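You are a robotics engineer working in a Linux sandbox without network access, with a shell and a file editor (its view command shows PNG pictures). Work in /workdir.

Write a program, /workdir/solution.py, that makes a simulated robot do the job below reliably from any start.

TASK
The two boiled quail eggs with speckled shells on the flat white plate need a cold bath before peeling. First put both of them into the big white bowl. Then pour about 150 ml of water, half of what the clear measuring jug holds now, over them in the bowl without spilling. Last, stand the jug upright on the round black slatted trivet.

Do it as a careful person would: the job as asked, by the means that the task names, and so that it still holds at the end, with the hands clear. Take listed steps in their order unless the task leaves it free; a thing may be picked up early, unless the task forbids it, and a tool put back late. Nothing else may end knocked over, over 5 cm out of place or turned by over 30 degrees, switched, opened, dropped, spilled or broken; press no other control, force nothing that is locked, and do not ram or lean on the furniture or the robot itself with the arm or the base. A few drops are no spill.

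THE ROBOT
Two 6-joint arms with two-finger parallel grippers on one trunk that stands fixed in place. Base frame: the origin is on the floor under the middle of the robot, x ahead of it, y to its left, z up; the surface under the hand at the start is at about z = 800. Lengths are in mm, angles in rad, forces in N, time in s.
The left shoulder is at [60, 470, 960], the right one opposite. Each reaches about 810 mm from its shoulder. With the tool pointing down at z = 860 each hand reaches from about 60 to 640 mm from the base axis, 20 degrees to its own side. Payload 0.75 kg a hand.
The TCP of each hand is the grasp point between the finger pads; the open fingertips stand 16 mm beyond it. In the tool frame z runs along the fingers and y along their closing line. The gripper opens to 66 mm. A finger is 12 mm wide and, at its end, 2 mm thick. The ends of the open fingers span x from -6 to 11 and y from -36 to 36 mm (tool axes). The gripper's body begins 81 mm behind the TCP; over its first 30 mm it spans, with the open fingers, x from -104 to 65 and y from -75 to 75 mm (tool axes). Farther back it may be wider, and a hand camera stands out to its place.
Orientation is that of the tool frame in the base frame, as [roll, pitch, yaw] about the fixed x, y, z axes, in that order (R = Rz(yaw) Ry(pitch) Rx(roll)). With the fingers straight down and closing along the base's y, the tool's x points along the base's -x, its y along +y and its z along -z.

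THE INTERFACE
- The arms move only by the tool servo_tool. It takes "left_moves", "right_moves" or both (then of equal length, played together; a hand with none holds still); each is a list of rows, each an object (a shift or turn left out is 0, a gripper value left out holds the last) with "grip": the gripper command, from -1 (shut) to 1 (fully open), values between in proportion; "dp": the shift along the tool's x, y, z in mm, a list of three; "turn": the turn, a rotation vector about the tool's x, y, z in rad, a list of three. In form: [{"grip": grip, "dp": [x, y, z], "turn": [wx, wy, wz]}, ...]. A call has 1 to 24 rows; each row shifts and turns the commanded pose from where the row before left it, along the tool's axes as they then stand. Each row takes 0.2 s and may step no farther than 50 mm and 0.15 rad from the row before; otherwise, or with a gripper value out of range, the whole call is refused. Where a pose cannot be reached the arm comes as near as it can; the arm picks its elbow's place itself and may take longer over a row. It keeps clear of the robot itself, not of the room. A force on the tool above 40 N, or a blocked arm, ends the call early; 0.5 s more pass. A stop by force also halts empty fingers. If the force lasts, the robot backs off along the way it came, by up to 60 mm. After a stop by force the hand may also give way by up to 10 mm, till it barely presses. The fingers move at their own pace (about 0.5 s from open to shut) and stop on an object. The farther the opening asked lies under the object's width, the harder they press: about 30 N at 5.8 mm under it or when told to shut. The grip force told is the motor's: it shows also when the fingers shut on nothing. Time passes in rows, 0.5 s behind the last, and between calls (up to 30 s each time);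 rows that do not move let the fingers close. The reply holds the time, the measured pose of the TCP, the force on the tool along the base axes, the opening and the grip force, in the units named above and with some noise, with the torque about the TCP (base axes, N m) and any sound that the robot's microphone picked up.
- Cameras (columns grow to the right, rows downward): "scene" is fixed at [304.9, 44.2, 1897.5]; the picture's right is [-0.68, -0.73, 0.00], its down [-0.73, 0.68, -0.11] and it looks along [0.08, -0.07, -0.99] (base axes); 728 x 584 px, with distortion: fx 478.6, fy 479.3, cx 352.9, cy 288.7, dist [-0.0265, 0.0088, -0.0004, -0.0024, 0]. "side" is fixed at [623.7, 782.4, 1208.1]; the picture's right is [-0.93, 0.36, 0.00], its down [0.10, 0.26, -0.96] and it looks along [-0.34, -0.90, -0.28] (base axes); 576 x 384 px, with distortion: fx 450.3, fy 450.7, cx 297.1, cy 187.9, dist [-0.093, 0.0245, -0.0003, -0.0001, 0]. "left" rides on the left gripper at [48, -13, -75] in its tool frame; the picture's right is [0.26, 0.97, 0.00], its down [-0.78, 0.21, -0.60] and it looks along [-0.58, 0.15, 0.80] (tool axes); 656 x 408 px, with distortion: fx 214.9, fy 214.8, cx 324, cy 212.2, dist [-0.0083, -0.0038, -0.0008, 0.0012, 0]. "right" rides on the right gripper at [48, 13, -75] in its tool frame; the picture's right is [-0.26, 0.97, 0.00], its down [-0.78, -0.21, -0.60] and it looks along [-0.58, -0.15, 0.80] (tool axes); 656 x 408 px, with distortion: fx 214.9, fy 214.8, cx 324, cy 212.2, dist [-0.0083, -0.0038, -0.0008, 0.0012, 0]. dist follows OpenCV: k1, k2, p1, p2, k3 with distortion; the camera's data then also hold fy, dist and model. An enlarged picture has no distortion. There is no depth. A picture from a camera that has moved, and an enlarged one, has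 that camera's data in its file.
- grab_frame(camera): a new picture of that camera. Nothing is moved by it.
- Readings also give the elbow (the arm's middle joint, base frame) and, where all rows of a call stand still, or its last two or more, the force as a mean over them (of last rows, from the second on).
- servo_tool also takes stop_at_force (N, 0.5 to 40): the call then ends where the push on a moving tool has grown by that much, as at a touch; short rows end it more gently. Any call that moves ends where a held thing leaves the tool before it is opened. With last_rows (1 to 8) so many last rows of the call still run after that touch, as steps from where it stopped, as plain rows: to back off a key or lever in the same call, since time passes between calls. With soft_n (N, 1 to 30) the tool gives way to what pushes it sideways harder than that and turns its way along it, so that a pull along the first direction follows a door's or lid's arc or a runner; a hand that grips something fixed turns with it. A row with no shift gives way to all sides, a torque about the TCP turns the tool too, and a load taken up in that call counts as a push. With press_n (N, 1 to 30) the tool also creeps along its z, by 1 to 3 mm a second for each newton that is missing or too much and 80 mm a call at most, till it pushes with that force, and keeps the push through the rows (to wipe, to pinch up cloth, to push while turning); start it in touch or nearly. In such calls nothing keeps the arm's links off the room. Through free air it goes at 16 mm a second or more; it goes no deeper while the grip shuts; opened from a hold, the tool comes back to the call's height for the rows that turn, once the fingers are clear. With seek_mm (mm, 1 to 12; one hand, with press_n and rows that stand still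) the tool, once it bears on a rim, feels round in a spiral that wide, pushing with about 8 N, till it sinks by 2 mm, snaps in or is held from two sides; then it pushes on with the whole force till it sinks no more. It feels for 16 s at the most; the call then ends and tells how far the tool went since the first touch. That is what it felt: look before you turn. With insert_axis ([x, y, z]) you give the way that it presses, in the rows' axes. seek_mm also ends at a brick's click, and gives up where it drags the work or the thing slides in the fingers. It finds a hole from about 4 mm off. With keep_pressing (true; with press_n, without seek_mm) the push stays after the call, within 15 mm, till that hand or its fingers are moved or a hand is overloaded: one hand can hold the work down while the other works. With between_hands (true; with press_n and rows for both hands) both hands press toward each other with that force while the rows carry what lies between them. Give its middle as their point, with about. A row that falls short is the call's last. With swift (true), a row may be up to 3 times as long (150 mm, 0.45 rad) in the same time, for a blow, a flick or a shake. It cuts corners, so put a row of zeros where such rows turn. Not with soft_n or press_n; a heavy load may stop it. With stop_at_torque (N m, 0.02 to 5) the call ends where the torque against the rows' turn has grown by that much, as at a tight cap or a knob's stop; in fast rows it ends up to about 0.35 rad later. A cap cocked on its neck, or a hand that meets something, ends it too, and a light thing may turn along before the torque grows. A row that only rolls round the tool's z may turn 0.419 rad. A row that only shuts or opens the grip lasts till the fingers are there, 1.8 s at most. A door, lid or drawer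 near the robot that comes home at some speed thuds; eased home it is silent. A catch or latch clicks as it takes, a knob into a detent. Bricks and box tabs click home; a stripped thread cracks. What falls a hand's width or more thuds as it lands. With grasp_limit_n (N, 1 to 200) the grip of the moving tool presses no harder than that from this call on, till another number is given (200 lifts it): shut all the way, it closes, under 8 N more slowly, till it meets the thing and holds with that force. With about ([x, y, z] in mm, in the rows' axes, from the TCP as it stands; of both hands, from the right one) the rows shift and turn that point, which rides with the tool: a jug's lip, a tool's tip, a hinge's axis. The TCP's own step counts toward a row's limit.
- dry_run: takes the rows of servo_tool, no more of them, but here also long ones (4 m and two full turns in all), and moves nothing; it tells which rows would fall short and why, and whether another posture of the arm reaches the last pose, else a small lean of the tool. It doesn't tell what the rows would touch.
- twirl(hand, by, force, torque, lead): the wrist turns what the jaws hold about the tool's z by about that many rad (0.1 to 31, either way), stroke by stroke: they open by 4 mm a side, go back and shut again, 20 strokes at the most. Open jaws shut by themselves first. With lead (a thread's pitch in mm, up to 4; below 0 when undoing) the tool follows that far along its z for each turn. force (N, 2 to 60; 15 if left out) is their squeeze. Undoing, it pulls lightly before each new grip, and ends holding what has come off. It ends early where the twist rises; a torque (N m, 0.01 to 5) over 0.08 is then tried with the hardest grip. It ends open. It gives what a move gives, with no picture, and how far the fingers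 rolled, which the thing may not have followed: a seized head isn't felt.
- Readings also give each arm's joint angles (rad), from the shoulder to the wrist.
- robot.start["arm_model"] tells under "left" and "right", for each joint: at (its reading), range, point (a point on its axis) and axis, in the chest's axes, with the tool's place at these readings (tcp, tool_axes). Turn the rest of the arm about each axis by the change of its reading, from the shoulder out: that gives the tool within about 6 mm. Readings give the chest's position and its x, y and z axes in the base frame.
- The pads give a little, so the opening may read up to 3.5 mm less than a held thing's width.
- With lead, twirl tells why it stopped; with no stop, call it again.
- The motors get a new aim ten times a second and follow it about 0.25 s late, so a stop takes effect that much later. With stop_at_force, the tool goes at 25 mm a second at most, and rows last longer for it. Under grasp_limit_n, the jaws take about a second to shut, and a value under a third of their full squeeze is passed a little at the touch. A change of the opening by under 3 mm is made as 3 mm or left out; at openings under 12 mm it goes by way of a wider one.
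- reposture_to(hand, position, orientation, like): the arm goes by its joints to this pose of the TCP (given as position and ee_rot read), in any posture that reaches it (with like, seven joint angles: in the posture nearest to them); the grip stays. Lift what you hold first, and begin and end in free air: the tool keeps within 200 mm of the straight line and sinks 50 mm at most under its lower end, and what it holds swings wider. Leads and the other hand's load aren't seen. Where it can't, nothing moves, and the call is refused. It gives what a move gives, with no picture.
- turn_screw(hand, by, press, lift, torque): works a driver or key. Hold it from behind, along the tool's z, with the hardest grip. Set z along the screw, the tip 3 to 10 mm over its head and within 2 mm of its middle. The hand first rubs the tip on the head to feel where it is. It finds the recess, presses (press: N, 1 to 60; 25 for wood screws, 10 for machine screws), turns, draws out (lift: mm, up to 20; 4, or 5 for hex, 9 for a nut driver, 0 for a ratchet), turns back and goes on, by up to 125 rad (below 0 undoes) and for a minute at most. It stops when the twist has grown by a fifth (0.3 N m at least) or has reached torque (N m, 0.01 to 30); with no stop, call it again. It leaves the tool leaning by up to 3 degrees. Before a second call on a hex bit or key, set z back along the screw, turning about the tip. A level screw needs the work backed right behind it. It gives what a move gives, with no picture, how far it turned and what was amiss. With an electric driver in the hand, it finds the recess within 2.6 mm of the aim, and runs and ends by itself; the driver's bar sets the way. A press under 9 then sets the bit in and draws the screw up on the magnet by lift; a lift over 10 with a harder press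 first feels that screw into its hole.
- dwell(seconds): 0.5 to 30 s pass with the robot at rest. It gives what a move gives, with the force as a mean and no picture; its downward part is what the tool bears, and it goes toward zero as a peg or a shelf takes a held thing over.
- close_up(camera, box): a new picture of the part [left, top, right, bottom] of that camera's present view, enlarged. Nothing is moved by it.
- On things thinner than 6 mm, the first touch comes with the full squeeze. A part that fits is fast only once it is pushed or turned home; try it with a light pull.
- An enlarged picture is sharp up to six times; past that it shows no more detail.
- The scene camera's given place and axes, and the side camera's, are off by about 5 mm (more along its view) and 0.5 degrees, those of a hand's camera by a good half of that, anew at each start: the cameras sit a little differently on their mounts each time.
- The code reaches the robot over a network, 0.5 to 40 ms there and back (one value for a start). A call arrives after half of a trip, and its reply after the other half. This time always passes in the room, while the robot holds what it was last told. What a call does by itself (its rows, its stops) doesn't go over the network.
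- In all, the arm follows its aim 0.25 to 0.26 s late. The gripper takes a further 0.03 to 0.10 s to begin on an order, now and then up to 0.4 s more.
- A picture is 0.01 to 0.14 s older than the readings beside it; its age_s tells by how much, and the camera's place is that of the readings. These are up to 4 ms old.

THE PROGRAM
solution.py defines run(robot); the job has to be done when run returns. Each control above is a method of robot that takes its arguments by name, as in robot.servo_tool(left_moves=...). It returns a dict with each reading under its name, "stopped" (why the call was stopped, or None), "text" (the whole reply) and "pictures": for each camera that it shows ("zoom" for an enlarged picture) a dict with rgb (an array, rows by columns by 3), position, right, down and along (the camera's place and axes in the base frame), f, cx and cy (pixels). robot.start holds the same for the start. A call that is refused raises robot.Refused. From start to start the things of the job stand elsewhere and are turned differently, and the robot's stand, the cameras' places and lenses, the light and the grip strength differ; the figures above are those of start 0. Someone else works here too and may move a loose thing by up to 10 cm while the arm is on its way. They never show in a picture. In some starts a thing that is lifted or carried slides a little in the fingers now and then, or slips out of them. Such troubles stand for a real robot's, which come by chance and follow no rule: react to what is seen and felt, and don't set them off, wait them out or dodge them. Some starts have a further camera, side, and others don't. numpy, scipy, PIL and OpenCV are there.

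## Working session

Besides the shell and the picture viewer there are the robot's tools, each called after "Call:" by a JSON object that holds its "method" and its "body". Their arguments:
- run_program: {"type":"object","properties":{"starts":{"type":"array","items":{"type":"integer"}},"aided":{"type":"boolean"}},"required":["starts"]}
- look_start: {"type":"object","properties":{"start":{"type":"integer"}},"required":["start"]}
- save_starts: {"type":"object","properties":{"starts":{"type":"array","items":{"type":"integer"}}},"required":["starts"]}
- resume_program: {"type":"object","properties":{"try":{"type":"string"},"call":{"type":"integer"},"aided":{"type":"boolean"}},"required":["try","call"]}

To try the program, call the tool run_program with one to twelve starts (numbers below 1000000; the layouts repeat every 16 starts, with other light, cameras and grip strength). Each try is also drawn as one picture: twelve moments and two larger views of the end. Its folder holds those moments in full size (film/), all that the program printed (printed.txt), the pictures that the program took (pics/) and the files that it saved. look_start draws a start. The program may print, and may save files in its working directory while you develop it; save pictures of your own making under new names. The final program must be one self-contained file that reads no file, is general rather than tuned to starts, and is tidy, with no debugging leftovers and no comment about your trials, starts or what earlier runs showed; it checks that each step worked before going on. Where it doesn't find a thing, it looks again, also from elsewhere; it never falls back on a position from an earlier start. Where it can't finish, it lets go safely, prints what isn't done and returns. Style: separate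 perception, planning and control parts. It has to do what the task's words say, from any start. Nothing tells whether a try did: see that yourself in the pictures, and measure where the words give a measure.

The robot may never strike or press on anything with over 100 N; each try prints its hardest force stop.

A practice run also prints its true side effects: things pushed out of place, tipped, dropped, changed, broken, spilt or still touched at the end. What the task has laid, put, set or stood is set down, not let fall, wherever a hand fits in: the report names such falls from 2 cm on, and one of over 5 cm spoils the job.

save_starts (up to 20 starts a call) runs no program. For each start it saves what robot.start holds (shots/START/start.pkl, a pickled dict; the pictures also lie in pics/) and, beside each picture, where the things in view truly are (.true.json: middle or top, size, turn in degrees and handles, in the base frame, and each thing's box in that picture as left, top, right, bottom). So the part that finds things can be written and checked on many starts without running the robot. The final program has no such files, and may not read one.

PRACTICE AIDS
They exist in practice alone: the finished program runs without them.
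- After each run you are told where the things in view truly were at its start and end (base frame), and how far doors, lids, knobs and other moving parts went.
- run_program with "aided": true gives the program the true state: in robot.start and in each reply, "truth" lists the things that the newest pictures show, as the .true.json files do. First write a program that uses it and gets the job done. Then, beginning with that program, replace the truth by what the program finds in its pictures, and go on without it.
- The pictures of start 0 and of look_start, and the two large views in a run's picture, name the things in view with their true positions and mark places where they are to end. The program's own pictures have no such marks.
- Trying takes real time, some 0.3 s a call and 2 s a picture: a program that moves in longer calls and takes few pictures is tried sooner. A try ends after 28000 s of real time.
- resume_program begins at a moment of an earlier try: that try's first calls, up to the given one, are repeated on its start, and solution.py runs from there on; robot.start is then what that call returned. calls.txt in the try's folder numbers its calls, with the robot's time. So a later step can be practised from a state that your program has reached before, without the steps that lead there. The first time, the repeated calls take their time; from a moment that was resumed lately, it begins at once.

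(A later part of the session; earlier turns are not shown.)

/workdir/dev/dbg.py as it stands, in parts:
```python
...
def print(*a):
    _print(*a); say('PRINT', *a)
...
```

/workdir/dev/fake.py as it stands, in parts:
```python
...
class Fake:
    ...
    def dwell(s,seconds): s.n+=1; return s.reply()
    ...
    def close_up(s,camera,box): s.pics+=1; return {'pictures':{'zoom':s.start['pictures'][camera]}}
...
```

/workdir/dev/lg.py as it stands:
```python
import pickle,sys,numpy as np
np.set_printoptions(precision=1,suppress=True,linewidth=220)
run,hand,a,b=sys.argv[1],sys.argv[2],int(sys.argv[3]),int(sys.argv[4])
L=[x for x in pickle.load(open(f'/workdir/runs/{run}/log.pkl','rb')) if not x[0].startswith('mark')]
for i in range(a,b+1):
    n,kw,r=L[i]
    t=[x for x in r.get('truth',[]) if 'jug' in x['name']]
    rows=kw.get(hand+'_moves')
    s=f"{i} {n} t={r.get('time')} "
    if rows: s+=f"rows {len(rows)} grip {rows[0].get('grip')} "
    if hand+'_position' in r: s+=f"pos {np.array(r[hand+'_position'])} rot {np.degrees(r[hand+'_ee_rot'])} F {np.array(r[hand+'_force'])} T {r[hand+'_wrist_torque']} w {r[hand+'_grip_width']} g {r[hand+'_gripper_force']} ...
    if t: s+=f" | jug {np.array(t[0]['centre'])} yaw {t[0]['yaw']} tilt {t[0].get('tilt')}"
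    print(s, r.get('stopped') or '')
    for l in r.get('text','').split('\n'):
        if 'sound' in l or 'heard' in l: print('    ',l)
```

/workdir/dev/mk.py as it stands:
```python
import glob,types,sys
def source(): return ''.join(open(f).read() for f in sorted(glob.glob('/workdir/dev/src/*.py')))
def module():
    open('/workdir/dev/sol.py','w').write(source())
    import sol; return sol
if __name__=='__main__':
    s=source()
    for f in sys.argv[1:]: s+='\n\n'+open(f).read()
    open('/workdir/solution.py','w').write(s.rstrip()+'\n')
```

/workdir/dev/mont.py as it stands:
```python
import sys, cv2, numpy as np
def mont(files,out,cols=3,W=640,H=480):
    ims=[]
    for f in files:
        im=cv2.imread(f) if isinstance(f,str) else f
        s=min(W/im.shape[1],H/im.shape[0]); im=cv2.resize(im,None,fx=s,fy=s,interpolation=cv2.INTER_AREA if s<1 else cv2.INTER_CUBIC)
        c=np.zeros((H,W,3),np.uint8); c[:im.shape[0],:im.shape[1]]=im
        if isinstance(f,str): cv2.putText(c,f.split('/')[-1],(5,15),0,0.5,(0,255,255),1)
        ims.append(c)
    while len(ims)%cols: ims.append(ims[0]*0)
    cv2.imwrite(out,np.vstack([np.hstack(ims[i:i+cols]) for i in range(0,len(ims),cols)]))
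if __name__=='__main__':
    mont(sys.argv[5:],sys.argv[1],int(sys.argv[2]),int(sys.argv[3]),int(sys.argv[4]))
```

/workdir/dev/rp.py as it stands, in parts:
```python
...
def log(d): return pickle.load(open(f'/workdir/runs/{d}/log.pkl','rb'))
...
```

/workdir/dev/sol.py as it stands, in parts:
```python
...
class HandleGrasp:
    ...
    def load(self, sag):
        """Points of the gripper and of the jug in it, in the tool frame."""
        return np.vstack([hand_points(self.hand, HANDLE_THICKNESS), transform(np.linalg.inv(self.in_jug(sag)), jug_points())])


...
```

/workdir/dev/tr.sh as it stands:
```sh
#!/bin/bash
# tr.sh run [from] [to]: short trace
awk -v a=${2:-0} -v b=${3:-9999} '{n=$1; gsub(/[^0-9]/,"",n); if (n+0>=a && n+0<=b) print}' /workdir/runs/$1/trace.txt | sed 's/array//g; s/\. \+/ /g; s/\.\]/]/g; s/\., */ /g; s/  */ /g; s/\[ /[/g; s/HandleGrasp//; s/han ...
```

Call:
{"method": "run_program", "body": {"starts": [100,101,102,103,104,105,106,107,108,109,110,111]}}

```text
start 100: the program ran to its end; ended at 215 s after 167 calls; force stops 0; side effects: none; picture: runs/031_start100/film.png
truly, at the start (base frame, mm): quail egg middle [392.0, 219.0, 819.0], turned -22.0 degrees; serving bowl middle [370.0, -40.0, 850.0], turned -90.0 degrees; quail egg middle [389.0, 155.0, 819.0], turned -176.0 degrees; measuring jug middle [333.0, -348.0, 872.0], turned -69.0 degrees; trivet middle [621.0, -143.0, 809.0], turned 76.0 degrees; side plate middle [380.0, 200.0, 810.0], turned -90.0 degrees; cup of peas middle [530.0, -340.0, 838.0], turned -90.0 degrees; right burner knob middle [539.0, 332.0, 851.0], turned to 0.0 degrees (shut 0.0, open 160.0)
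truly, at the end (base frame, mm): quail egg middle [385.0, -78.0, 821.0], turned -57.0 degrees; serving bowl middle [370.0, -40.0, 850.0], turned -90.0 degrees; quail egg middle [357.0, -19.0, 821.0], turned -88.0 degrees; measuring jug middle [615.0, -154.0, 890.0], turned -119.0 degrees; trivet middle [621.0, -143.0, 809.0], turned 76.0 degrees
truly, parts that move: right burner knob turns from 0 (shut) to 160 (open) degrees: 0 at the start, 0 to 0 on the way, 0 at the end; top counter unit drawer slides from 0 (shut) to 475 (open) mm: 0 at the start, 0 to 0 on the way, 0 at the end; second counter unit drawer slides from 0 (shut) to 475 (open) mm: 0 at the start, 0 to 0 on the way, 0 at the end; dial turns from 0 (shut) to 355 (open) degrees: 0 at the start, 0 to 0 on the way, 0 at the end
Done, with about 151 ml in the bowl.

start 101: the program ran to its end; ended at 311 s after 217 calls; force stops 0; side effects: none; picture: runs/031_start101/film.png
truly, at the start (base frame, mm): quail egg middle [428.0, 355.0, 819.0], turned -76.0 degrees; serving bowl middle [370.0, 110.0, 850.0], turned -90.0 degrees; quail egg middle [358.0, 334.0, 819.0], turned 119.0 degrees; measuring jug middle [370.0, -164.0, 872.0], turned -13.0 degrees; trivet middle [659.0, 102.0, 809.0], turned 95.0 degrees; side plate middle [380.0, 350.0, 810.0], turned -90.0 degrees; cup of peas middle [530.0, -190.0, 838.0], turned -90.0 degrees; right burner knob middle [539.0, 482.0, 851.0], turned to 0.0 degrees (shut 0.0, open 160.0)
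truly, at the end (base frame, mm): quail egg middle [344.0, 107.0, 821.0], turned 160.0 degrees; serving bowl middle [370.0, 110.0, 850.0], turned -90.0 degrees; quail egg middle [392.0, 123.0, 821.0], turned -49.0 degrees; measuring jug middle [647.0, 103.0, 890.0], turned -180.0 degrees; trivet middle [659.0, 102.0, 809.0], turned 95.0 degrees
truly, parts that move: right burner knob turns from 0 (shut) to 160 (open) degrees: 0 at the start, 0 to 0 on the way, 0 at the end; top counter unit drawer slides from 0 (shut) to 475 (open) mm: 0 at the start, 0 to 0 on the way, 0 at the end; second counter unit drawer slides from 0 (shut) to 475 (open) mm: 0 at the start, 0 to 0 on the way, 0 at the end; dial turns from 0 (shut) to 355 (open) degrees: 0 at the start, 0 to 0 on the way, 0 at the end
Done, with about 149 ml in the bowl.

start 102: the program ran to its end; ended at 223 s after 166 calls; force stops 0; side effects: none; picture: runs/031_start102/film.png
truly, at the start (base frame, mm): quail egg middle [434.0, 87.0, 819.0], turned -111.0 degrees; serving bowl middle [370.0, -140.0, 850.0], turned -90.0 degrees; quail egg middle [352.0, 136.0, 819.0], turned -176.0 degrees; measuring jug middle [334.0, -424.0, 872.0], turned -19.0 degrees; trivet middle [694.0, -186.0, 809.0], turned -12.0 degrees; left burner knob middle [539.0, 600.0, 851.0], turned to 0.0 degrees (shut 0.0, open 160.0); skimmer middle [735.0, 513.0, 1042.0], turned -121.0 degrees; right burner knob middle [539.0, 232.0, 851.0], turned to 0.0 degrees (shut 0.0, open 160.0); cup of peas middle [530.0, -440.0, 838.0], turned -90.0 degrees; aluminium pot middle [765.0, 600.0, 984.0], turned -90.0 degrees; gas stove middle [736.0, 410.0, 855.0], turned -90.0 degrees; top counter unit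 drawer middle [460.0, 405.0, 684.0], slid to 0.0 (shut 0.0, open 475.0); quail egg middle [794.0, 577.0, 979.0], turned -166.0 degrees; quail egg middle [776.0, 648.0, 985.0], turned 58.0 degrees; quail egg middle [785.0, 620.0, 975.0], turned -61.0 degrees; pan support middle [765.0, 587.0, 910.0], turned -90.0 degrees
truly, at the end (base frame, mm): quail egg middle [346.0, -130.0, 821.0], turned -141.0 degrees; serving bowl middle [370.0, -140.0, 850.0], turned -90.0 degrees; quail egg middle [390.0, -161.0, 822.0], turned -167.0 degrees; measuring jug middle [689.0, -204.0, 890.0], turned -117.0 degrees; trivet middle [694.0, -186.0, 809.0], turned -12.0 degrees
truly, parts that move: left burner knob turns from 0 (shut) to 160 (open) degrees: 0 at the start, 0 to 0 on the way, 0 at the end; right burner knob turns from 0 (shut) to 160 (open) degrees: 0 at the start, 0 to 0 on the way, 0 at the end; top counter unit drawer slides from 0 (shut) to 475 (open) mm: 0 at the start, 0 to 0 on the way, 0 at the end; second counter unit drawer slides from 0 (shut) to 475 (open) mm: 0 at the start, 0 to 0 on the way, 0 at the end; dial turns from 0 (shut) to 355 (open) degrees: 0 at the start, 0 to 0 on the way, 0 at the end
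Done, with about 152 ml in the bowl.

start 103: the program ran to its end; ended at 218 s after 170 calls; force stops 0; side effects: none; picture: runs/031_start103/film.png
truly, at the start (base frame, mm): quail egg middle [379.0, 195.0, 819.0], turned -173.0 degrees; serving bowl middle [370.0, -40.0, 850.0], turned -90.0 degrees; quail egg middle [327.0, 177.0, 819.0], turned -141.0 degrees; measuring jug middle [336.0, -295.0, 872.0], turned 100.0 degrees; trivet middle [598.0, -108.0, 809.0], turned -1.0 degrees; side plate middle [380.0, 200.0, 810.0], turned -90.0 degrees; right burner knob middle [539.0, 332.0, 851.0], turned to 0.0 degrees (shut 0.0, open 160.0); cup of peas middle [530.0, -340.0, 838.0], turned -90.0 degrees
truly, at the end (base frame, mm): quail egg middle [377.0, -71.0, 821.0], turned -51.0 degrees; serving bowl middle [370.0, -40.0, 850.0], turned -90.0 degrees; quail egg middle [357.0, -24.0, 821.0], turned 124.0 degrees; measuring jug middle [582.0, -115.0, 890.0], turned -162.0 degrees; trivet middle [598.0, -108.0, 809.0], turned -1.0 degrees
truly, parts that move: right burner knob turns from 0 (shut) to 160 (open) degrees: 0 at the start, 0 to 0 on the way, 0 at the end; top counter unit drawer slides from 0 (shut) to 475 (open) mm: 0 at the start, 0 to 0 on the way, 0 at the end; second counter unit drawer slides from 0 (shut) to 475 (open) mm: 0 at the start, 0 to 0 on the way, 0 at the end; dial turns from 0 (shut) to 355 (open) degrees: 0 at the start, 0 to 0 on the way, 0 at the end
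Done, with about 153 ml in the bowl.

start 104: the program ran to its end; ended at 267 s after 199 calls; force stops 0; side effects: none; picture: runs/031_start104/film.png
truly, at the start (base frame, mm): quail egg middle [422.0, 126.0, 819.0], turned -100.0 degrees; serving bowl middle [370.0, -140.0, 850.0], turned -90.0 degrees; quail egg middle [372.0, 114.0, 819.0], turned -139.0 degrees; measuring jug middle [337.0, -433.0, 872.0], turned -20.0 degrees; trivet middle [692.0, -216.0, 809.0], turned -4.0 degrees; side plate middle [380.0, 100.0, 810.0], turned -90.0 degrees; right burner knob middle [539.0, 232.0, 851.0], turned to 0.0 degrees (shut 0.0, open 160.0)
truly, at the end (base frame, mm): quail egg middle [408.0, -159.0, 821.0], turned 28.0 degrees; serving bowl middle [370.0, -140.0, 850.0], turned -90.0 degrees; quail egg middle [347.0, -130.0, 821.0], turned -137.0 degrees; measuring jug middle [681.0, -226.0, 890.0], turned -128.0 degrees; trivet middle [692.0, -216.0, 809.0], turned -4.0 degrees
truly, parts that move: right burner knob turns from 0 (shut) to 160 (open) degrees: 0 at the start, 0 to 0 on the way, 0 at the end; top counter unit drawer slides from 0 (shut) to 475 (open) mm: 0 at the start, 0 to 0 on the way, 0 at the end; second counter unit drawer slides from 0 (shut) to 475 (open) mm: 0 at the start, 0 to 0 on the way, 0 at the end; dial turns from 0 (shut) to 355 (open) degrees: 0 at the start, 0 to 0 on the way, 0 at the end
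Done, with about 151 ml in the bowl.

start 105: the program ran to its end; ended at 224 s after 166 calls; force stops 0; side effects: spilled 9 ml or g; something was spilt; picture: runs/031_start105/film.png
truly, at the start (base frame, mm): quail egg middle [325.0, 271.0, 819.0], turned -81.0 degrees; serving bowl middle [370.0, 60.0, 850.0], turned -90.0 degrees; quail egg middle [394.0, 243.0, 819.0], turned 32.0 degrees; measuring jug middle [362.0, -239.0, 872.0], turned 149.0 degrees; trivet middle [620.0, 20.0, 809.0], turned 0.0 degrees; side plate middle [380.0, 300.0, 810.0], turned -90.0 degrees; cup of peas middle [530.0, -240.0, 838.0], turned -90.0 degrees; right burner knob middle [539.0, 432.0, 851.0], turned to 0.0 degrees (shut 0.0, open 160.0)
truly, at the end (base frame, mm): quail egg middle [361.0, 72.0, 821.0], turned -52.0 degrees; serving bowl middle [370.0, 60.0, 850.0], turned -90.0 degrees; quail egg middle [395.0, 38.0, 821.0], turned 132.0 degrees; measuring jug middle [604.0, 10.0, 890.0], turned -171.0 degrees; trivet middle [620.0, 20.0, 809.0], turned 0.0 degrees
truly, parts that move: right burner knob turns from 0 (shut) to 160 (open) degrees: 0 at the start, 0 to 0 on the way, 0 at the end; top counter unit drawer slides from 0 (shut) to 475 (open) mm: 0 at the start, 0 to 0 on the way, 0 at the end; second counter unit drawer slides from 0 (shut) to 475 (open) mm: 0 at the start, 0 to 0 on the way, 0 at the end; dial turns from 0 (shut) to 355 (open) degrees: 0 at the start, 0 to 0 on the way, 0 at the end
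Done, with about 163 ml in the bowl.

start 106: the program ran to its end; ended at 250 s after 190 calls; force stops 0; side effects: none; picture: runs/031_start106/film.png
truly, at the start (base frame, mm): quail egg middle [363.0, 50.0, 819.0], turned -19.0 degrees; serving bowl middle [370.0, -140.0, 850.0], turned -90.0 degrees; quail egg middle [381.0, 140.0, 819.0], turned 51.0 degrees; measuring jug middle [370.0, -455.0, 872.0], turned -91.0 degrees; trivet middle [694.0, -188.0, 809.0], turned -65.0 degrees; side plate middle [380.0, 100.0, 810.0], turned -90.0 degrees; cup of peas middle [530.0, -440.0, 838.0], turned -90.0 degrees; right burner knob middle [539.0, 232.0, 851.0], turned to 0.0 degrees (shut 0.0, open 160.0)
truly, at the end (base frame, mm): quail egg middle [359.0, -119.0, 821.0], turned 47.0 degrees; serving bowl middle [370.0, -140.0, 850.0], turned -90.0 degrees; quail egg middle [377.0, -154.0, 821.0], turned 46.0 degrees; measuring jug middle [698.0, -189.0, 890.0], turned -118.0 degrees; trivet middle [694.0, -188.0, 809.0], turned -65.0 degrees
truly, parts that move: right burner knob turns from 0 (shut) to 160 (open) degrees: 0 at the start, 0 to 0 on the way, 0 at the end; top counter unit drawer slides from 0 (shut) to 475 (open) mm: 0 at the start, 0 to 0 on the way, 0 at the end; second counter unit drawer slides from 0 (shut) to 475 (open) mm: 0 at the start, 0 to 0 on the way, 0 at the end; dial turns from 0 (shut) to 355 (open) degrees: 0 at the start, 0 to 0 on the way, 0 at the end
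Done, with about 147 ml in the bowl.

start 107: the program ran to its end; ended at 214 s after 169 calls; force stops 0; side effects: none; picture: runs/031_start107/film.png
truly, at the start (base frame, mm): quail egg middle [426.0, 230.0, 819.0], turned -99.0 degrees; serving bowl middle [381.0, -74.0, 850.0], turned -7.0 degrees; quail egg middle [348.0, 221.0, 819.0], turned 28.0 degrees; measuring jug middle [324.0, -338.0, 872.0], turned 101.0 degrees; trivet middle [647.0, -108.0, 809.0], turned -93.0 degrees; side plate middle [380.0, 200.0, 810.0], turned -90.0 degrees; right burner knob middle [539.0, 332.0, 851.0], turned to 0.0 degrees (shut 0.0, open 160.0); cup of peas middle [530.0, -340.0, 838.0], turned -90.0 degrees
truly, at the end (base frame, mm): quail egg middle [389.0, -55.0, 821.0], turned -58.0 degrees; serving bowl middle [381.0, -74.0, 850.0], turned -7.0 degrees; quail egg middle [394.0, -97.0, 821.0], turned 108.0 degrees; measuring jug middle [646.0, -101.0, 890.0], turned 177.0 degrees; trivet middle [647.0, -108.0, 809.0], turned -93.0 degrees
truly, parts that move: right burner knob turns from 0 (shut) to 160 (open) degrees: 0 at the start, 0 to 0 on the way, 0 at the end; top counter unit drawer slides from 0 (shut) to 475 (open) mm: 0 at the start, 0 to 0 on the way, 0 at the end; second counter unit drawer slides from 0 (shut) to 475 (open) mm: 0 at the start, 0 to 0 on the way, 0 at the end; dial turns from 0 (shut) to 355 (open) degrees: 0 at the start, 0 to 0 on the way, 0 at the end
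Done, with about 157 ml in the bowl.

start 108: the program ran to its end; ended at 221 s after 167 calls; force stops 0; side effects: none; picture: runs/031_start108/film.png
truly, at the start (base frame, mm): quail egg middle [426.0, 300.0, 819.0], turned -48.0 degrees; serving bowl middle [370.0, 60.0, 850.0], turned -90.0 degrees; quail egg middle [359.0, 248.0, 819.0], turned 82.0 degrees; measuring jug middle [341.0, -177.0, 872.0], turned 157.0 degrees; trivet middle [631.0, 22.0, 809.0], turned 84.0 degrees; side plate middle [380.0, 300.0, 810.0], turned -90.0 degrees; cup of peas middle [530.0, -240.0, 838.0], turned -90.0 degrees
truly, at the end (base frame, mm): quail egg middle [358.0, 78.0, 821.0], turned -52.0 degrees; serving bowl middle [370.0, 60.0, 850.0], turned -90.0 degrees; quail egg middle [371.0, 37.0, 821.0], turned 119.0 degrees; measuring jug middle [620.0, 33.0, 890.0], turned 177.0 degrees; trivet middle [631.0, 22.0, 809.0], turned 84.0 degrees
truly, parts that move: right burner knob turns from 0 (shut) to 160 (open) degrees: 0 at the start, 0 to 0 on the way, 0 at the end; top counter unit drawer slides from 0 (shut) to 475 (open) mm: 0 at the start, 0 to 0 on the way, 0 at the end; second counter unit drawer slides from 0 (shut) to 475 (open) mm: 0 at the start, 0 to 0 on the way, 0 at the end; dial turns from 0 (shut) to 355 (open) degrees: 0 at the start, 0 to 0 on the way, 0 at the end
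Done, with about 146 ml in the bowl.

start 109: the program ran to its end; ended at 304 s after 214 calls; force stops 0; side effects: none; picture: runs/031_start109/film.png
truly, at the start (base frame, mm): quail egg middle [434.0, 427.0, 819.0], turned 1.0 degrees; serving bowl middle [370.0, 150.0, 850.0], turned -178.0 degrees; quail egg middle [377.0, 384.0, 819.0], turned 136.0 degrees; measuring jug middle [352.0, -144.0, 872.0], turned 77.0 degrees; trivet middle [692.0, 124.0, 809.0], turned -33.0 degrees; side plate middle [380.0, 400.0, 810.0], turned -90.0 degrees; right burner knob middle [539.0, 532.0, 851.0], turned to 0.0 degrees (shut 0.0, open 160.0)
truly, at the end (base frame, mm): quail egg middle [395.0, 154.0, 821.0], turned 150.0 degrees; serving bowl middle [370.0, 150.0, 850.0], turned -178.0 degrees; quail egg middle [354.0, 138.0, 821.0], turned -47.0 degrees; measuring jug middle [680.0, 120.0, 890.0], turned -162.0 degrees; trivet middle [692.0, 124.0, 809.0], turned -33.0 degrees
truly, parts that move: right burner knob turns from 0 (shut) to 160 (open) degrees: 0 at the start, 0 to 0 on the way, 0 at the end; top counter unit drawer slides from 0 (shut) to 475 (open) mm: 0 at the start, 0 to 0 on the way, 0 at the end; second counter unit drawer slides from 0 (shut) to 475 (open) mm: 0 at the start, 0 to 0 on the way, 0 at the end; dial turns from 0 (shut) to 355 (open) degrees: 0 at the start, 0 to 0 on the way, 0 at the end
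Done, with about 150 ml in the bowl.

start 110: the program ran to its end; ended at 222 s after 173 calls; force stops 0; side effects: none; picture: runs/031_start110/film.png
truly, at the start (base frame, mm): quail egg middle [359.0, 246.0, 819.0], turned -91.0 degrees; serving bowl middle [370.0, -40.0, 850.0], turned -90.0 degrees; quail egg middle [355.0, 197.0, 819.0], turned 29.0 degrees; measuring jug middle [335.0, -298.0, 872.0], turned -137.0 degrees; trivet middle [687.0, -101.0, 809.0], turned -77.0 degrees; side plate middle [380.0, 200.0, 810.0], turned -90.0 degrees; right burner knob middle [539.0, 332.0, 851.0], turned to 0.0 degrees (shut 0.0, open 160.0); cup of peas middle [530.0, -340.0, 838.0], turned -90.0 degrees
truly, at the end (base frame, mm): quail egg middle [379.0, -68.0, 821.0], turned 113.0 degrees; serving bowl middle [370.0, -40.0, 850.0], turned -90.0 degrees; quail egg middle [359.0, -16.0, 821.0], turned 122.0 degrees; measuring jug middle [683.0, -102.0, 890.0], turned -88.0 degrees; trivet middle [687.0, -101.0, 809.0], turned -77.0 degrees
truly, parts that move: right burner knob turns from 0 (shut) to 160 (open) degrees: 0 at the start, 0 to 0 on the way, 0 at the end; top counter unit drawer slides from 0 (shut) to 475 (open) mm: 0 at the start, 0 to 0 on the way, 0 at the end; second counter unit drawer slides from 0 (shut) to 475 (open) mm: 0 at the start, 0 to 0 on the way, 0 at the end; dial turns from 0 (shut) to 355 (open) degrees: 0 at the start, 0 to 0 on the way, 0 at the end
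Done, with about 148 ml in the bowl.

start 111: the program ran to its end; ended at 211 s after 162 calls; force stops 0; side effects: none; picture: runs/031_start111/film.png
truly, at the start (base frame, mm): quail egg middle [415.0, 275.0, 819.0], turned -144.0 degrees; serving bowl middle [370.0, 10.0, 850.0], turned -90.0 degrees; quail egg middle [358.0, 301.0, 819.0], turned 112.0 degrees; measuring jug middle [365.0, -242.0, 872.0], turned -146.0 degrees; trivet middle [628.0, -37.0, 809.0], turned -7.0 degrees; side plate middle [380.0, 250.0, 810.0], turned -90.0 degrees; right burner knob middle [539.0, 382.0, 851.0], turned to 0.0 degrees (shut 0.0, open 160.0); cup of peas middle [530.0, -290.0, 838.0], turned -90.0 degrees
truly, at the end (base frame, mm): quail egg middle [377.0, -25.0, 821.0], turned -54.0 degrees; serving bowl middle [370.0, 10.0, 850.0], turned -90.0 degrees; quail egg middle [358.0, 24.0, 821.0], turned 126.0 degrees; measuring jug middle [628.0, -50.0, 890.0], turned -87.0 degrees; trivet middle [628.0, -37.0, 809.0], turned -6.0 degrees
truly, parts that move: right burner knob turns from 0 (shut) to 160 (open) degrees: 0 at the start, 0 to 0 on the way, 0 at the end; top counter unit drawer slides from 0 (shut) to 475 (open) mm: 0 at the start, 0 to 0 on the way, 0 at the end; second counter unit drawer slides from 0 (shut) to 475 (open) mm: 0 at the start, 0 to 0 on the way, 0 at the end; dial turns from 0 (shut) to 355 (open) degrees: 0 at the start, 0 to 0 on the way, 0 at the end
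Done, with about 140 ml in the bowl.
```

```bash
cd /workdir/dev; ./tr.sh 031_start105 70 170; for s in 100 101 102 103 104 105 106 107 108 109 110 111; do echo $s $(grep -h content ../runs/031_start$s/trace.txt | head -2 | awk '{print $3}') $(grep -h water ../runs/031_start$s/trace.txt | awk '{print $3}'); done
```

```text
[71] SURVEY bowl [360 45 898] plate [370 285 818] trivet [608 5 818] jug [364 -260 800] -31 eggs [([386 23]), ([352 57])] cups 2
[71] PLAN 2.55 ('right', side=1, pitch=0.96, skew=0.0, flip=True) pour 30 rest [608 5 818] 10 h 935.0
[76] error right [-14.4 -10.5 -8.7] [-2.6 -1.7 1.3] at [241 -266 967]
[76] content 294
[77] reach [256 -257 975] miss [3.3 1.7 -1.3] [-0.3 0.5 -0.1] lag [3 1 -1] w 27.9
[79] reach [256 -257 925] miss [-1 -0.7 -0.8] [-0.4 -0.3 0.2] lag [-1 -1 -7] w 27.9
[80] error right [-19.7 -9 -8.3] [-2.4 -1.4 1.4] at [252 -255 926]
[80] content 295
[83] reach [282 -214 889] miss [-0.9 -0.3 -2.3] [-0 0.2 0.1] lag [1 2 -5] w 27.9
[85] closed 9.6
[86] reach [282 -214 924] miss [3.1 3.6 -0.4] [0.3 -2.6 1 ] lag [3 3 12] w 9.6
[87] reach [282 -214 1024] miss [0.2 -2.2 1.8] [-0.1 -0.6 -0.4] lag [3 1 13] w 9.9
[89] water 0 
[89] before [-19.7 -9 -8.3] [-2.4 -1.4 1.4]
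[90] held [-19.7 -9 -8.3] [-2.4 -1.4 1.4] 
[94] water 0 
[97] water 0 
[100] water 0 
[103] water 0 
[106] water 0 
[109] water 0 
[112] water 0 
[115] water 50 
[117] water 52 
[120] water 54 
[123] water 58 
[126] water 71 
[129] water 134 
[131] water 142 
[133] water 140 
[136] water 162 
[138] water 162 
[139] bowl moved False
[140] follow_up False 
[143] reach [515 -13 952] miss [-1.3 0.7 -5.9] [-0.4 0.2 0.4] lag [0 1 -1] w 9.6
[144] bowl moved False
[145] follow_up False 
[145] before [-19.7 -9 -8.3] [-2.4 -1.4 1.4]
[146] held [-10.5 4.9 -8.3] [-2.4 -1.4 1.4] 
[149] reach [515 -13 939] miss [1.5 0.6 11.5] [0.7 -1.3 0 ] lag [0 2 26] w 9.3
[155] let go at [613 15 838] lag [0 2 -1] 
[158] reach [522 -62 953] miss [1.3 0.8 6.3] [0.4 -1 0 ] lag [1 1 22] w 28.2
[159] reach [522 -62 1003] miss [-2.2 0.7 1.5] [-0.1 -0.2 0.1] lag [-1 1 23] w 28.2
[166] water 163 
[166] SURVEY bowl [360 45 898] plate [370 285 818] trivet [609 7 818] jug [610 -2 818] 9 eggs [] cups 2
[166] PRINT Done, with about 163 ml in the bowl.
100 294 291 0 0 0 0 0 0 0 0 0 0 52 53 55 67 128 136 148 150 151
101 294 280 0 0 0 0 0 0 0 0 45 48 54 59 70 125 128 136 148 149 149 149
102 294 267 0 0 0 0 0 0 0 0 52 54 57 74 131 136 152 152 152
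103 294 325 0 0 0 0 0 0 0 0 0 52 54 59 67 117 121 135 137 154 153 153
104 294 246 0 0 0 0 0 0 0 0 42 49 54 60 74 133 150 153 151
105 294 295 0 0 0 0 0 0 0 0 50 52 54 58 71 134 142 140 162 162 163
106 294 298 0 0 0 0 0 0 0 0 0 0 0 49 49 80 87 104 109 118 127 133 137 139 142 145 146 146 147
107 294 306 0 0 0 0 0 0 0 0 38 49 51 61 69 131 133 155 156 157
108 294 291 0 0 0 0 0 0 0 0 47 48 53 58 74 121 128 144 145 146
109 294 299 0 0 0 0 0 0 0 0 0 52 53 57 73 130 136 149 151 150
110 294 300 0 0 0 0 0 0 0 0 0 0 0 51 54 56 59 124 131 147 148 148
111 294 266 0 0 0 0 0 0 0 0 46 53 57 60 118 138 142 142 140
```

View /workdir/runs/031_start105/film.png

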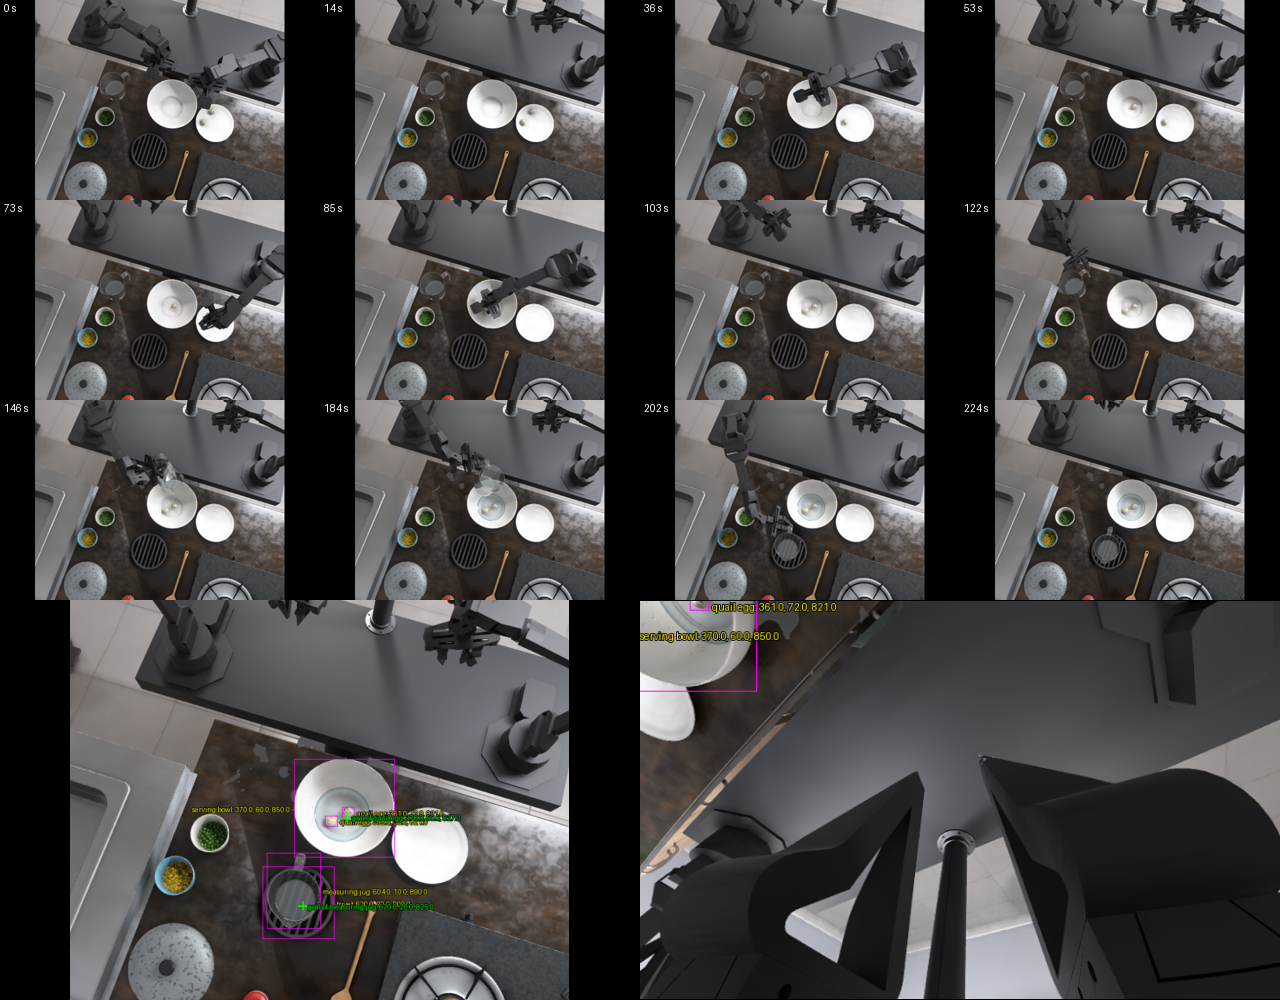

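```bash
cd /workdir/dev; python lg.py 031_start105 right 83 96; ls ../runs/031_start105/pics | head -80 | tr '\n' ' '; ls ../runs/031_start105/film; sed -n 84,96p ../runs/031_start105/calls.txt | cut -c1-200; cat v.py
```

```text
83 servo_tool t=117.8 rows 3 grip None pos [ 302.6 -204.2  899.7] rot [-175.9  -56.4   54.5] F [-8.6 -7.9  8. ] T [-0.64, -0.07, -0.27] w 27.9 g 0.2 
84 servo_tool t=118.7 rows 1 grip -1.0 pos [ 302.7 -203.3  899.5] rot [-176.2  -56.4   54.8] F [-5.3 -6.2  6.1] T [-0.31, -0.07, 0.03] w 9.6 g 32.6 
85 dwell t=119.7 pos [ 302.8 -203.1  899.5] rot [-176.2  -56.4   54.8] F [-5.3 -5.8  5.4] T [-0.25, -0.08, 0.03] w 9.6 g 33.4 
86 servo_tool t=122.0 rows 9 grip None pos [ 298.6 -208.1  932.8] rot [178.8 -54.7  58. ] F [  4.9  -2.7 -13.2] T [0.56, 0.35, 0.21] w 9.6 g 32.6 
87 servo_tool t=123.9 rows 7 grip None pos [ 301.5 -202.3 1030.6] rot [176.2 -56.1  61.4] F [ -0.2   5.1 -13.4] T [0.33, 0.13, -0.24] w 9.9 g 32.5 
88 servo_tool t=128.3 rows 19 grip None pos [ 222.8  -42.8 1042.9] rot [169.  -55.8 127. ] F [ -9.6 -12.5  -7.5] T [-0.05, 0.33, -0.39] w 9.9 g 33.3 
89 close_up t=None  
90 close_up t=None  
91 servo_tool t=130.3 rows 6 grip None pos [ 211.2  -43.3 1073.1] rot [-159.7  -55.7  103. ] F [-9.3 -8.9 -7.4] T [-0.01, 0.32, -0.14] w 9.9 g 33.6 
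92 servo_tool t=132.1 rows 6 grip None pos [ 219.4  -41.6 1094.6] rot [-135.   -47.9   83.4] F [-12.3 -10.7  -8.9] T [-0.12, -0.11, -0.26] w 9.6 g 32.9 
93 servo_tool t=134.0 rows 7 grip None pos [ 237.1  -28.8 1088.7] rot [-116.5  -36.6   71.2] F [-14.7 -12.2  -8.8] T [-0.12, -0.24, -0.34] w 9.6 g 33.4 
94 close_up t=None  
95 servo_tool t=134.8 rows 1 grip None pos [ 240.1  -27.8 1088.6] rot [-115.   -35.3   70.8] F [-16.  -12.3  -8.7] T [-0.08, -0.24, -0.31] w 9.6 g 33.0 
96 dwell t=137.1 pos [ 240.5  -27.7 1088.8] rot [-115.   -35.4   70.8] F [-10.3  -8.1  -6. ] T [-0.09, -0.2, -0.35] w 9.6 g 33.2 
000_left.json 000_left.png 000_right.json 000_right.png 000_scene.json 000_scene.png 000_side.json 000_side.png 004_left.json 004_left.png 007_right.json 007_right.png 008_scene.json 008_scene.png 009_zoom.json 009_zoom.png 010_zoom.json 010_zoom.png 011_zoom.json 011_zoom.png 012_zoom.json 012_zoom.png 016_left.json 016_left.png 019_left.json 019_left.png 029_left.json 029_left.png 032_scene.json 032_scene.png 043_scene.json 043_scene.png 044_zoom.json 044_zoom.png 045_zoom.json 045_zoom.png 046_zoom.json 046_zoom.png 047_zoom.json 047_zoom.png 051_left.json 051_left.png 054_left.json 054_left.png 065_left.json 065_left.png 069_scene.json 069_scene.png 080_scene.json 080_scene.png 081_zoom.json 081_zoom.png 082_zoom.json 082_zoom.png 083_zoom.json 083_zoom.png 084_zoom.json 084_zoom.png 091_right.json 091_right.png 095_right.json 095_right.png 106_zoom.json 106_zoom.png 107_zoom.json 107_zoom.png 112_zoom.json 112_zoom.png 115_zoom.json 115_zoom.png 119_zoom.json 119_zoom.png 122_zoom.json 122_zoom.png 126_zoom.json 126_zoom.png 129_zoom.json 129_zoom.png 132_zoom.json 132_zoom.png 00_0s.png
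01_14s.png
02_36s.png
03_53s.png
04_73s.png
05_85s.png
06_103s.png
07_122s.png
08_146s.png
09_184s.png
10_202s.png
11_224s.png
84 118.7 s servo_tool
85 119.7 s dwell
86 122.0 s servo_tool
87 123.9 s servo_tool
88 128.3 s servo_tool
89 128.3 s close_up
90 128.4 s close_up
91 130.3 s servo_tool
92 132.1 s servo_tool
93 134.0 s servo_tool
94 134.0 s close_up
95 134.8 s servo_tool
96 137.1 s dwell
from rp import *
import sys
"v.py run cols W H n1 n2 ... : pictures by call number"
def calls(L): return [x for x in L if not x[0].startswith('mark')]
if __name__=='__main__':
    ims=[]
    cols,W,Hh=map(int,sys.argv[1:4])
    for a in sys.argv[4:]:
        if not a.isdigit(): C=calls(log(a)); run=a; continue
        p=list(C[int(a)][2]['pictures'].values())[0]; im=np.ascontiguousarray(p['rgb'][...,::-1]); cv2.putText(im,f'{run} {a}',(5,20),0,.6,(0,255,255),1); ims.append(im)
    mont(ims,'m.png',cols,W,Hh)
```

```bash
cd /workdir/dev; python v.py 3 560 450 031_start105 89 90 94 80 97 138; python - <<'EOF'
import pickle,numpy as np
np.set_printoptions(precision=2,suppress=True,linewidth=200)
L=[x for x in pickle.load(open('/workdir/runs/031_start105/log.pkl','rb')) if not x[0].startswith('mark')]
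for i in (85,86,87,88,91):
    n,kw,r=L[i]
    print(i,r['time'],np.array(r['right_joint angles']))
    if n=='servo_tool':
        for row in kw['right_moves']: print('    ',np.array(row['dp']),np.array(row['turn']))
    print(r['text'][:600] if i==88 else '')
EOF
```

```text
85 119.7 [ 0.66 -0.07  0.    2.64  2.44  0.49  0.47]

86 122.0 [ 0.7  -0.23  0.    2.62  2.21  0.29  0.73]
     [ 4.41 -0.28 -3.34] [-0.01  0.   -0.01]
     [ 4.42 -0.23 -3.33] [-0.01  0.   -0.01]
     [ 4.42 -0.18 -3.33] [-0.01  0.   -0.01]
     [ 4.43 -0.12 -3.33] [-0.01  0.   -0.01]
     [ 4.43 -0.07 -3.32] [-0.01  0.   -0.01]
     [ 4.43 -0.02 -3.32] [-0.01  0.   -0.01]
     [ 4.44  0.04 -3.32] [-0.01  0.   -0.01]
     [ 4.44  0.09 -3.31] [-0.01  0.   -0.01]
     [ 4.44  0.14 -3.31] [-0.01  0.   -0.01]

87 123.9 [ 0.71 -0.46  0.    2.42  0.83  0.32  2.13]
     [12.14  0.76 -7.43] [-0.  0. -0.]
     [12.16  0.82 -7.39] [-0.  0. -0.]
     [12.18  0.88 -7.34] [-0.  0. -0.]
     [12.2   0.94 -7.3 ] [-0.  0. -0.]
     [12.22  0.99 -7.26] [-0.  0. -0.]
     [12.24  1.05 -7.22] [-0.  0. -0.]
     [12.26  1.11 -7.18] [-0.  0. -0.]

88 128.3 [0.87 0.06 0.   1.86 1.09 1.   1.37]
     [ 1.51 -2.72  2.54] [ 0.02  0.   -0.01]
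     [ 3.26 -4.75  4.21] [ 0.03  0.   -0.02]
     [ 5.01 -6.87  6.51] [ 0.04  0.   -0.03]
     [ 6.43 -8.89  8.39] [ 0.05  0.01 -0.04]
     [ 6.53 -8.31  8.62] [ 0.05  0.01 -0.04]
     [ 6.21 -7.97  8.21] [ 0.05  0.01 -0.04]
     [ 6.33 -7.36  8.45] [ 0.05  0.01 -0.04]
     [ 6.07 -7.    8.11] [ 0.05  0.01 -0.04]
     [ 6.06 -6.45  8.15] [ 0.05  0.01 -0.04]
     [ 5.91 -6.02  7.98] [ 0.05  0.01 -0.04]
     [ 5.75 -5.56  7.78] [ 0.05  0.01 -0.04]
     [ 5.71 -5.07  7.77] [ 0.05  0.01 -0.04]
     [ 5.42 -4.7   7.35] [ 0.05  0.01 -0.04]
     [ 5.43 -4.17  7.43] [ 0.05  0.01 -0.04]
     [ 5.07 -3.87  6.89] [ 0.05  0.01 -0.04]
     [ 5.02 -3.37  6.88] [ 0.05  0.01 -0.04]
     [ 3.57 -2.27  4.87] [ 0.04  0.   -0.03]
     [ 2.4  -1.31  3.32] [ 0.03  0.   -0.02]
     [ 1.21 -0.59  1.68] [ 0.01  0.   -0.01]
time: 128.3
left_position: [32.3, 181.6, 1127.0]
left_ee_rot: [-3.14, -0.014, 0.285]
left_force: [0.2, -3.7, 0.2]
left_wrist_torque: [-0.03, -0.04, 0.05]
left_grip_width: 37.8
left_gripper_force: 0.1
left_joint angles: [1.676, -0.204, 0.0, 1.569, -0.014, 1.782, -1.185]
left_elbow: [60.1, 472.0, 1265.9]
right_position: [222.8, -42.8, 1042.9]
right_ee_rot: [2.95, -0.974, 2.217]
right_force: [-9.6, -12.5, -7.5]
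right_wrist_torque: [-0.05, 0.33, -0.39]
right_grip_width: 9.9
right_gripper_force: 33.3
right_joint angles: [0.874, 0.058, 0.0, 1.864, 1.091, 1.004, 1.372]
right_elbow: [108.8, -411.0, 12
91 130.3 [0.85 0.12 0.   1.69 1.05 1.27 1.7 ]
     [ 0.9  -3.03  2.95] [0.04 0.02 0.05]
     [ 5.85 -1.66 -3.7 ] [0.03 0.   0.04]
     [ 5.51 -1.59 -3.48] [ 0.03 -0.    0.04]
     [ 5.18 -1.47 -3.27] [ 0.03 -0.    0.04]
     [ 4.86 -1.32 -3.06] [0.03 0.   0.04]
     [ 4.56 -1.13 -2.86] [ 0.03 -0.    0.04]
```

View /workdir/dev/m.png

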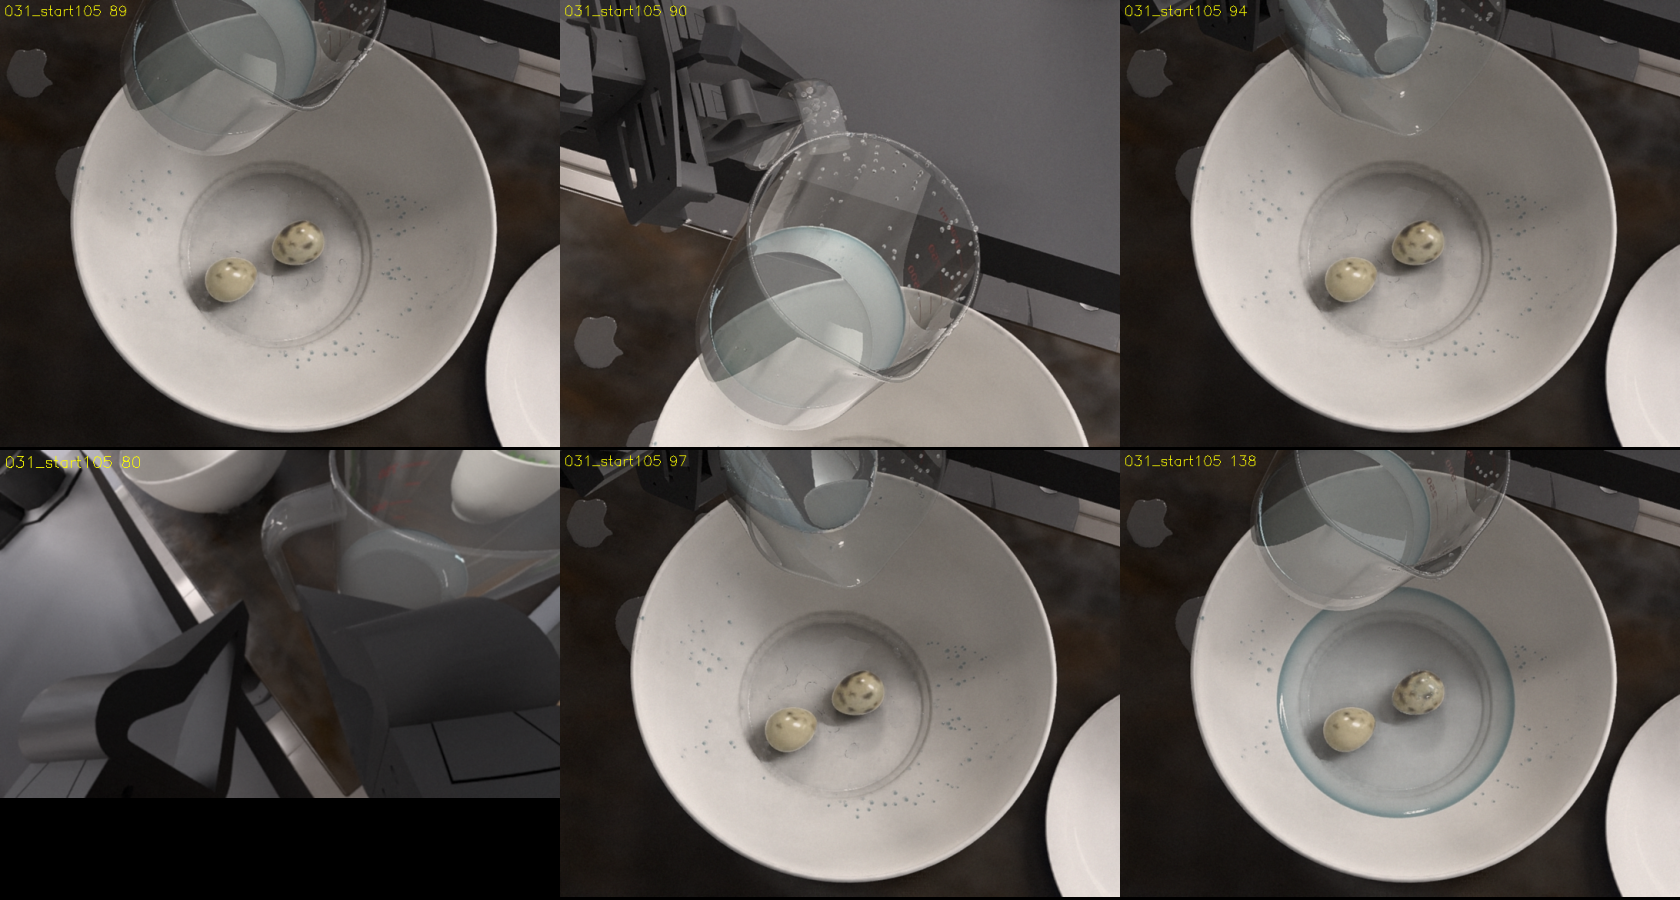

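```bash
cd /workdir/dev; cat > mkx.py <<'EOF'
"""mkx.py run body.py: experiment script that has the logged calls of a run as CALLS"""
import pickle,sys
L=[x for x in pickle.load(open(f'/workdir/runs/{sys.argv[1]}/log.pkl','rb')) if not x[0].startswith('mark')]
import numpy as np
def pl(v):
    if isinstance(v,dict): return {k:pl(x) for k,x in v.items()}
    if isinstance(v,(list,tuple)): return [pl(x) for x in v]
    if isinstance(v,np.generic): return v.item()
    return v
import mk
open('/workdir/solution.py','w').write(mk.source()+'\n\nCALLS='+repr([(n,pl(kw)) for n,kw,_ in L])+'\n'+open(sys.argv[2]).read())
EOF
cat > x1.py <<'EOF'
def run(robot):
    def snap(tag):
        p=robot.close_up(camera='scene',box=[150,120,450,360])['pictures']['zoom']
        cv2.imwrite(f'x_{tag}.png',np.array(p['rgb'])[...,::-1])
    def rep(i):
        n,kw=CALLS[i]; r=getattr(robot,n)(**kw); print(i,r.get('time'),r.get('right_joint angles'),r.get('right_position'),[t for t in r.get('truth',[]) if 'jug' in t['name']])
    snap('a'); rep(87); snap('b')
    for k in range(3):
        robot.dwell(seconds=0.5); snap(f'c{k}')
    robot.dwell(seconds=6); snap('d')
    rep(88); snap('e')
EOF
python mkx.py 031_start105 x1.py
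```

```text
(no output)
```

Call:
{"method": "resume_program", "body": {"try": "031_start105", "call": 86, "aided": true}}

```text
start 105: the program ran to its end; ended at 138 s after 13 calls; force stops 0; side effects: spilled 13 ml or g; jug is still touched; something was spilt; picture: runs/032_start105/film.png
truly, at the start (base frame, mm): quail egg middle [325.0, 271.0, 819.0], turned -81.0 degrees; serving bowl middle [370.0, 60.0, 850.0], turned -90.0 degrees; quail egg middle [394.0, 243.0, 819.0], turned 32.0 degrees; measuring jug middle [362.0, -239.0, 872.0], turned 149.0 degrees; trivet middle [620.0, 20.0, 809.0], turned 0.0 degrees; side plate middle [380.0, 300.0, 810.0], turned -90.0 degrees; cup of peas middle [530.0, -240.0, 838.0], turned -90.0 degrees; right burner knob middle [539.0, 432.0, 851.0], turned to 0.0 degrees (shut 0.0, open 160.0)
truly, at the end (base frame, mm): quail egg middle [361.0, 72.0, 821.0], turned -52.0 degrees; serving bowl middle [370.0, 60.0, 850.0], turned -90.0 degrees; quail egg middle [395.0, 38.0, 821.0], turned 133.0 degrees; measuring jug middle [286.0, 1.0, 999.0], turned -148.0 degrees; trivet middle [620.0, 20.0, 809.0], turned 0.0 degrees; cup of peas middle [530.0, -240.0, 838.0], turned -90.0 degrees; side plate middle [379.0, 300.0, 810.0], turned -90.0 degrees
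truly, parts that move: right burner knob turns from 0 (shut) to 160 (open) degrees: 0 at the start, 0 to 0 on the way, 0 at the end
87 124.0 [0.707, -0.461, 0.0, 2.419, 0.808, 0.316, 2.155] [302.7, -203.8, 1030.8] [{'name': 'measuring jug', 'centre': [369.0, -236.0, 993.0], 'size': [173.0, 120.0, 145.0], 'yaw': 152.0, 'tilt': 12, 'foot_top_z': [905.0, 1081.0], 'handles': [[299.0, -197.0, 1005.0]]}]
88 138.2 [0.873, 0.058, 0.0, 1.866, 1.094, 1.004, 1.368] [222.7, -42.6, 1042.6] [{'name': 'measuring jug', 'centre': [286.0, 1.0, 999.0], 'size': [173.0, 120.0, 145.0], 'yaw': -148.0, 'tilt': 14, 'foot_top_z': [912.0, 1087.0], 'handles': [[217.0, -40.0, 1009.0]]}]
```

```bash
cd /workdir/dev; python - <<'EOF'
from rp import *
import glob
ims=[cv2.imread(f) for f in sorted(glob.glob('/workdir/runs/032_start105/x_*.png'))]
mont(ims,'m.png',4,480,385)
EOF
```

```text
(no output)
```

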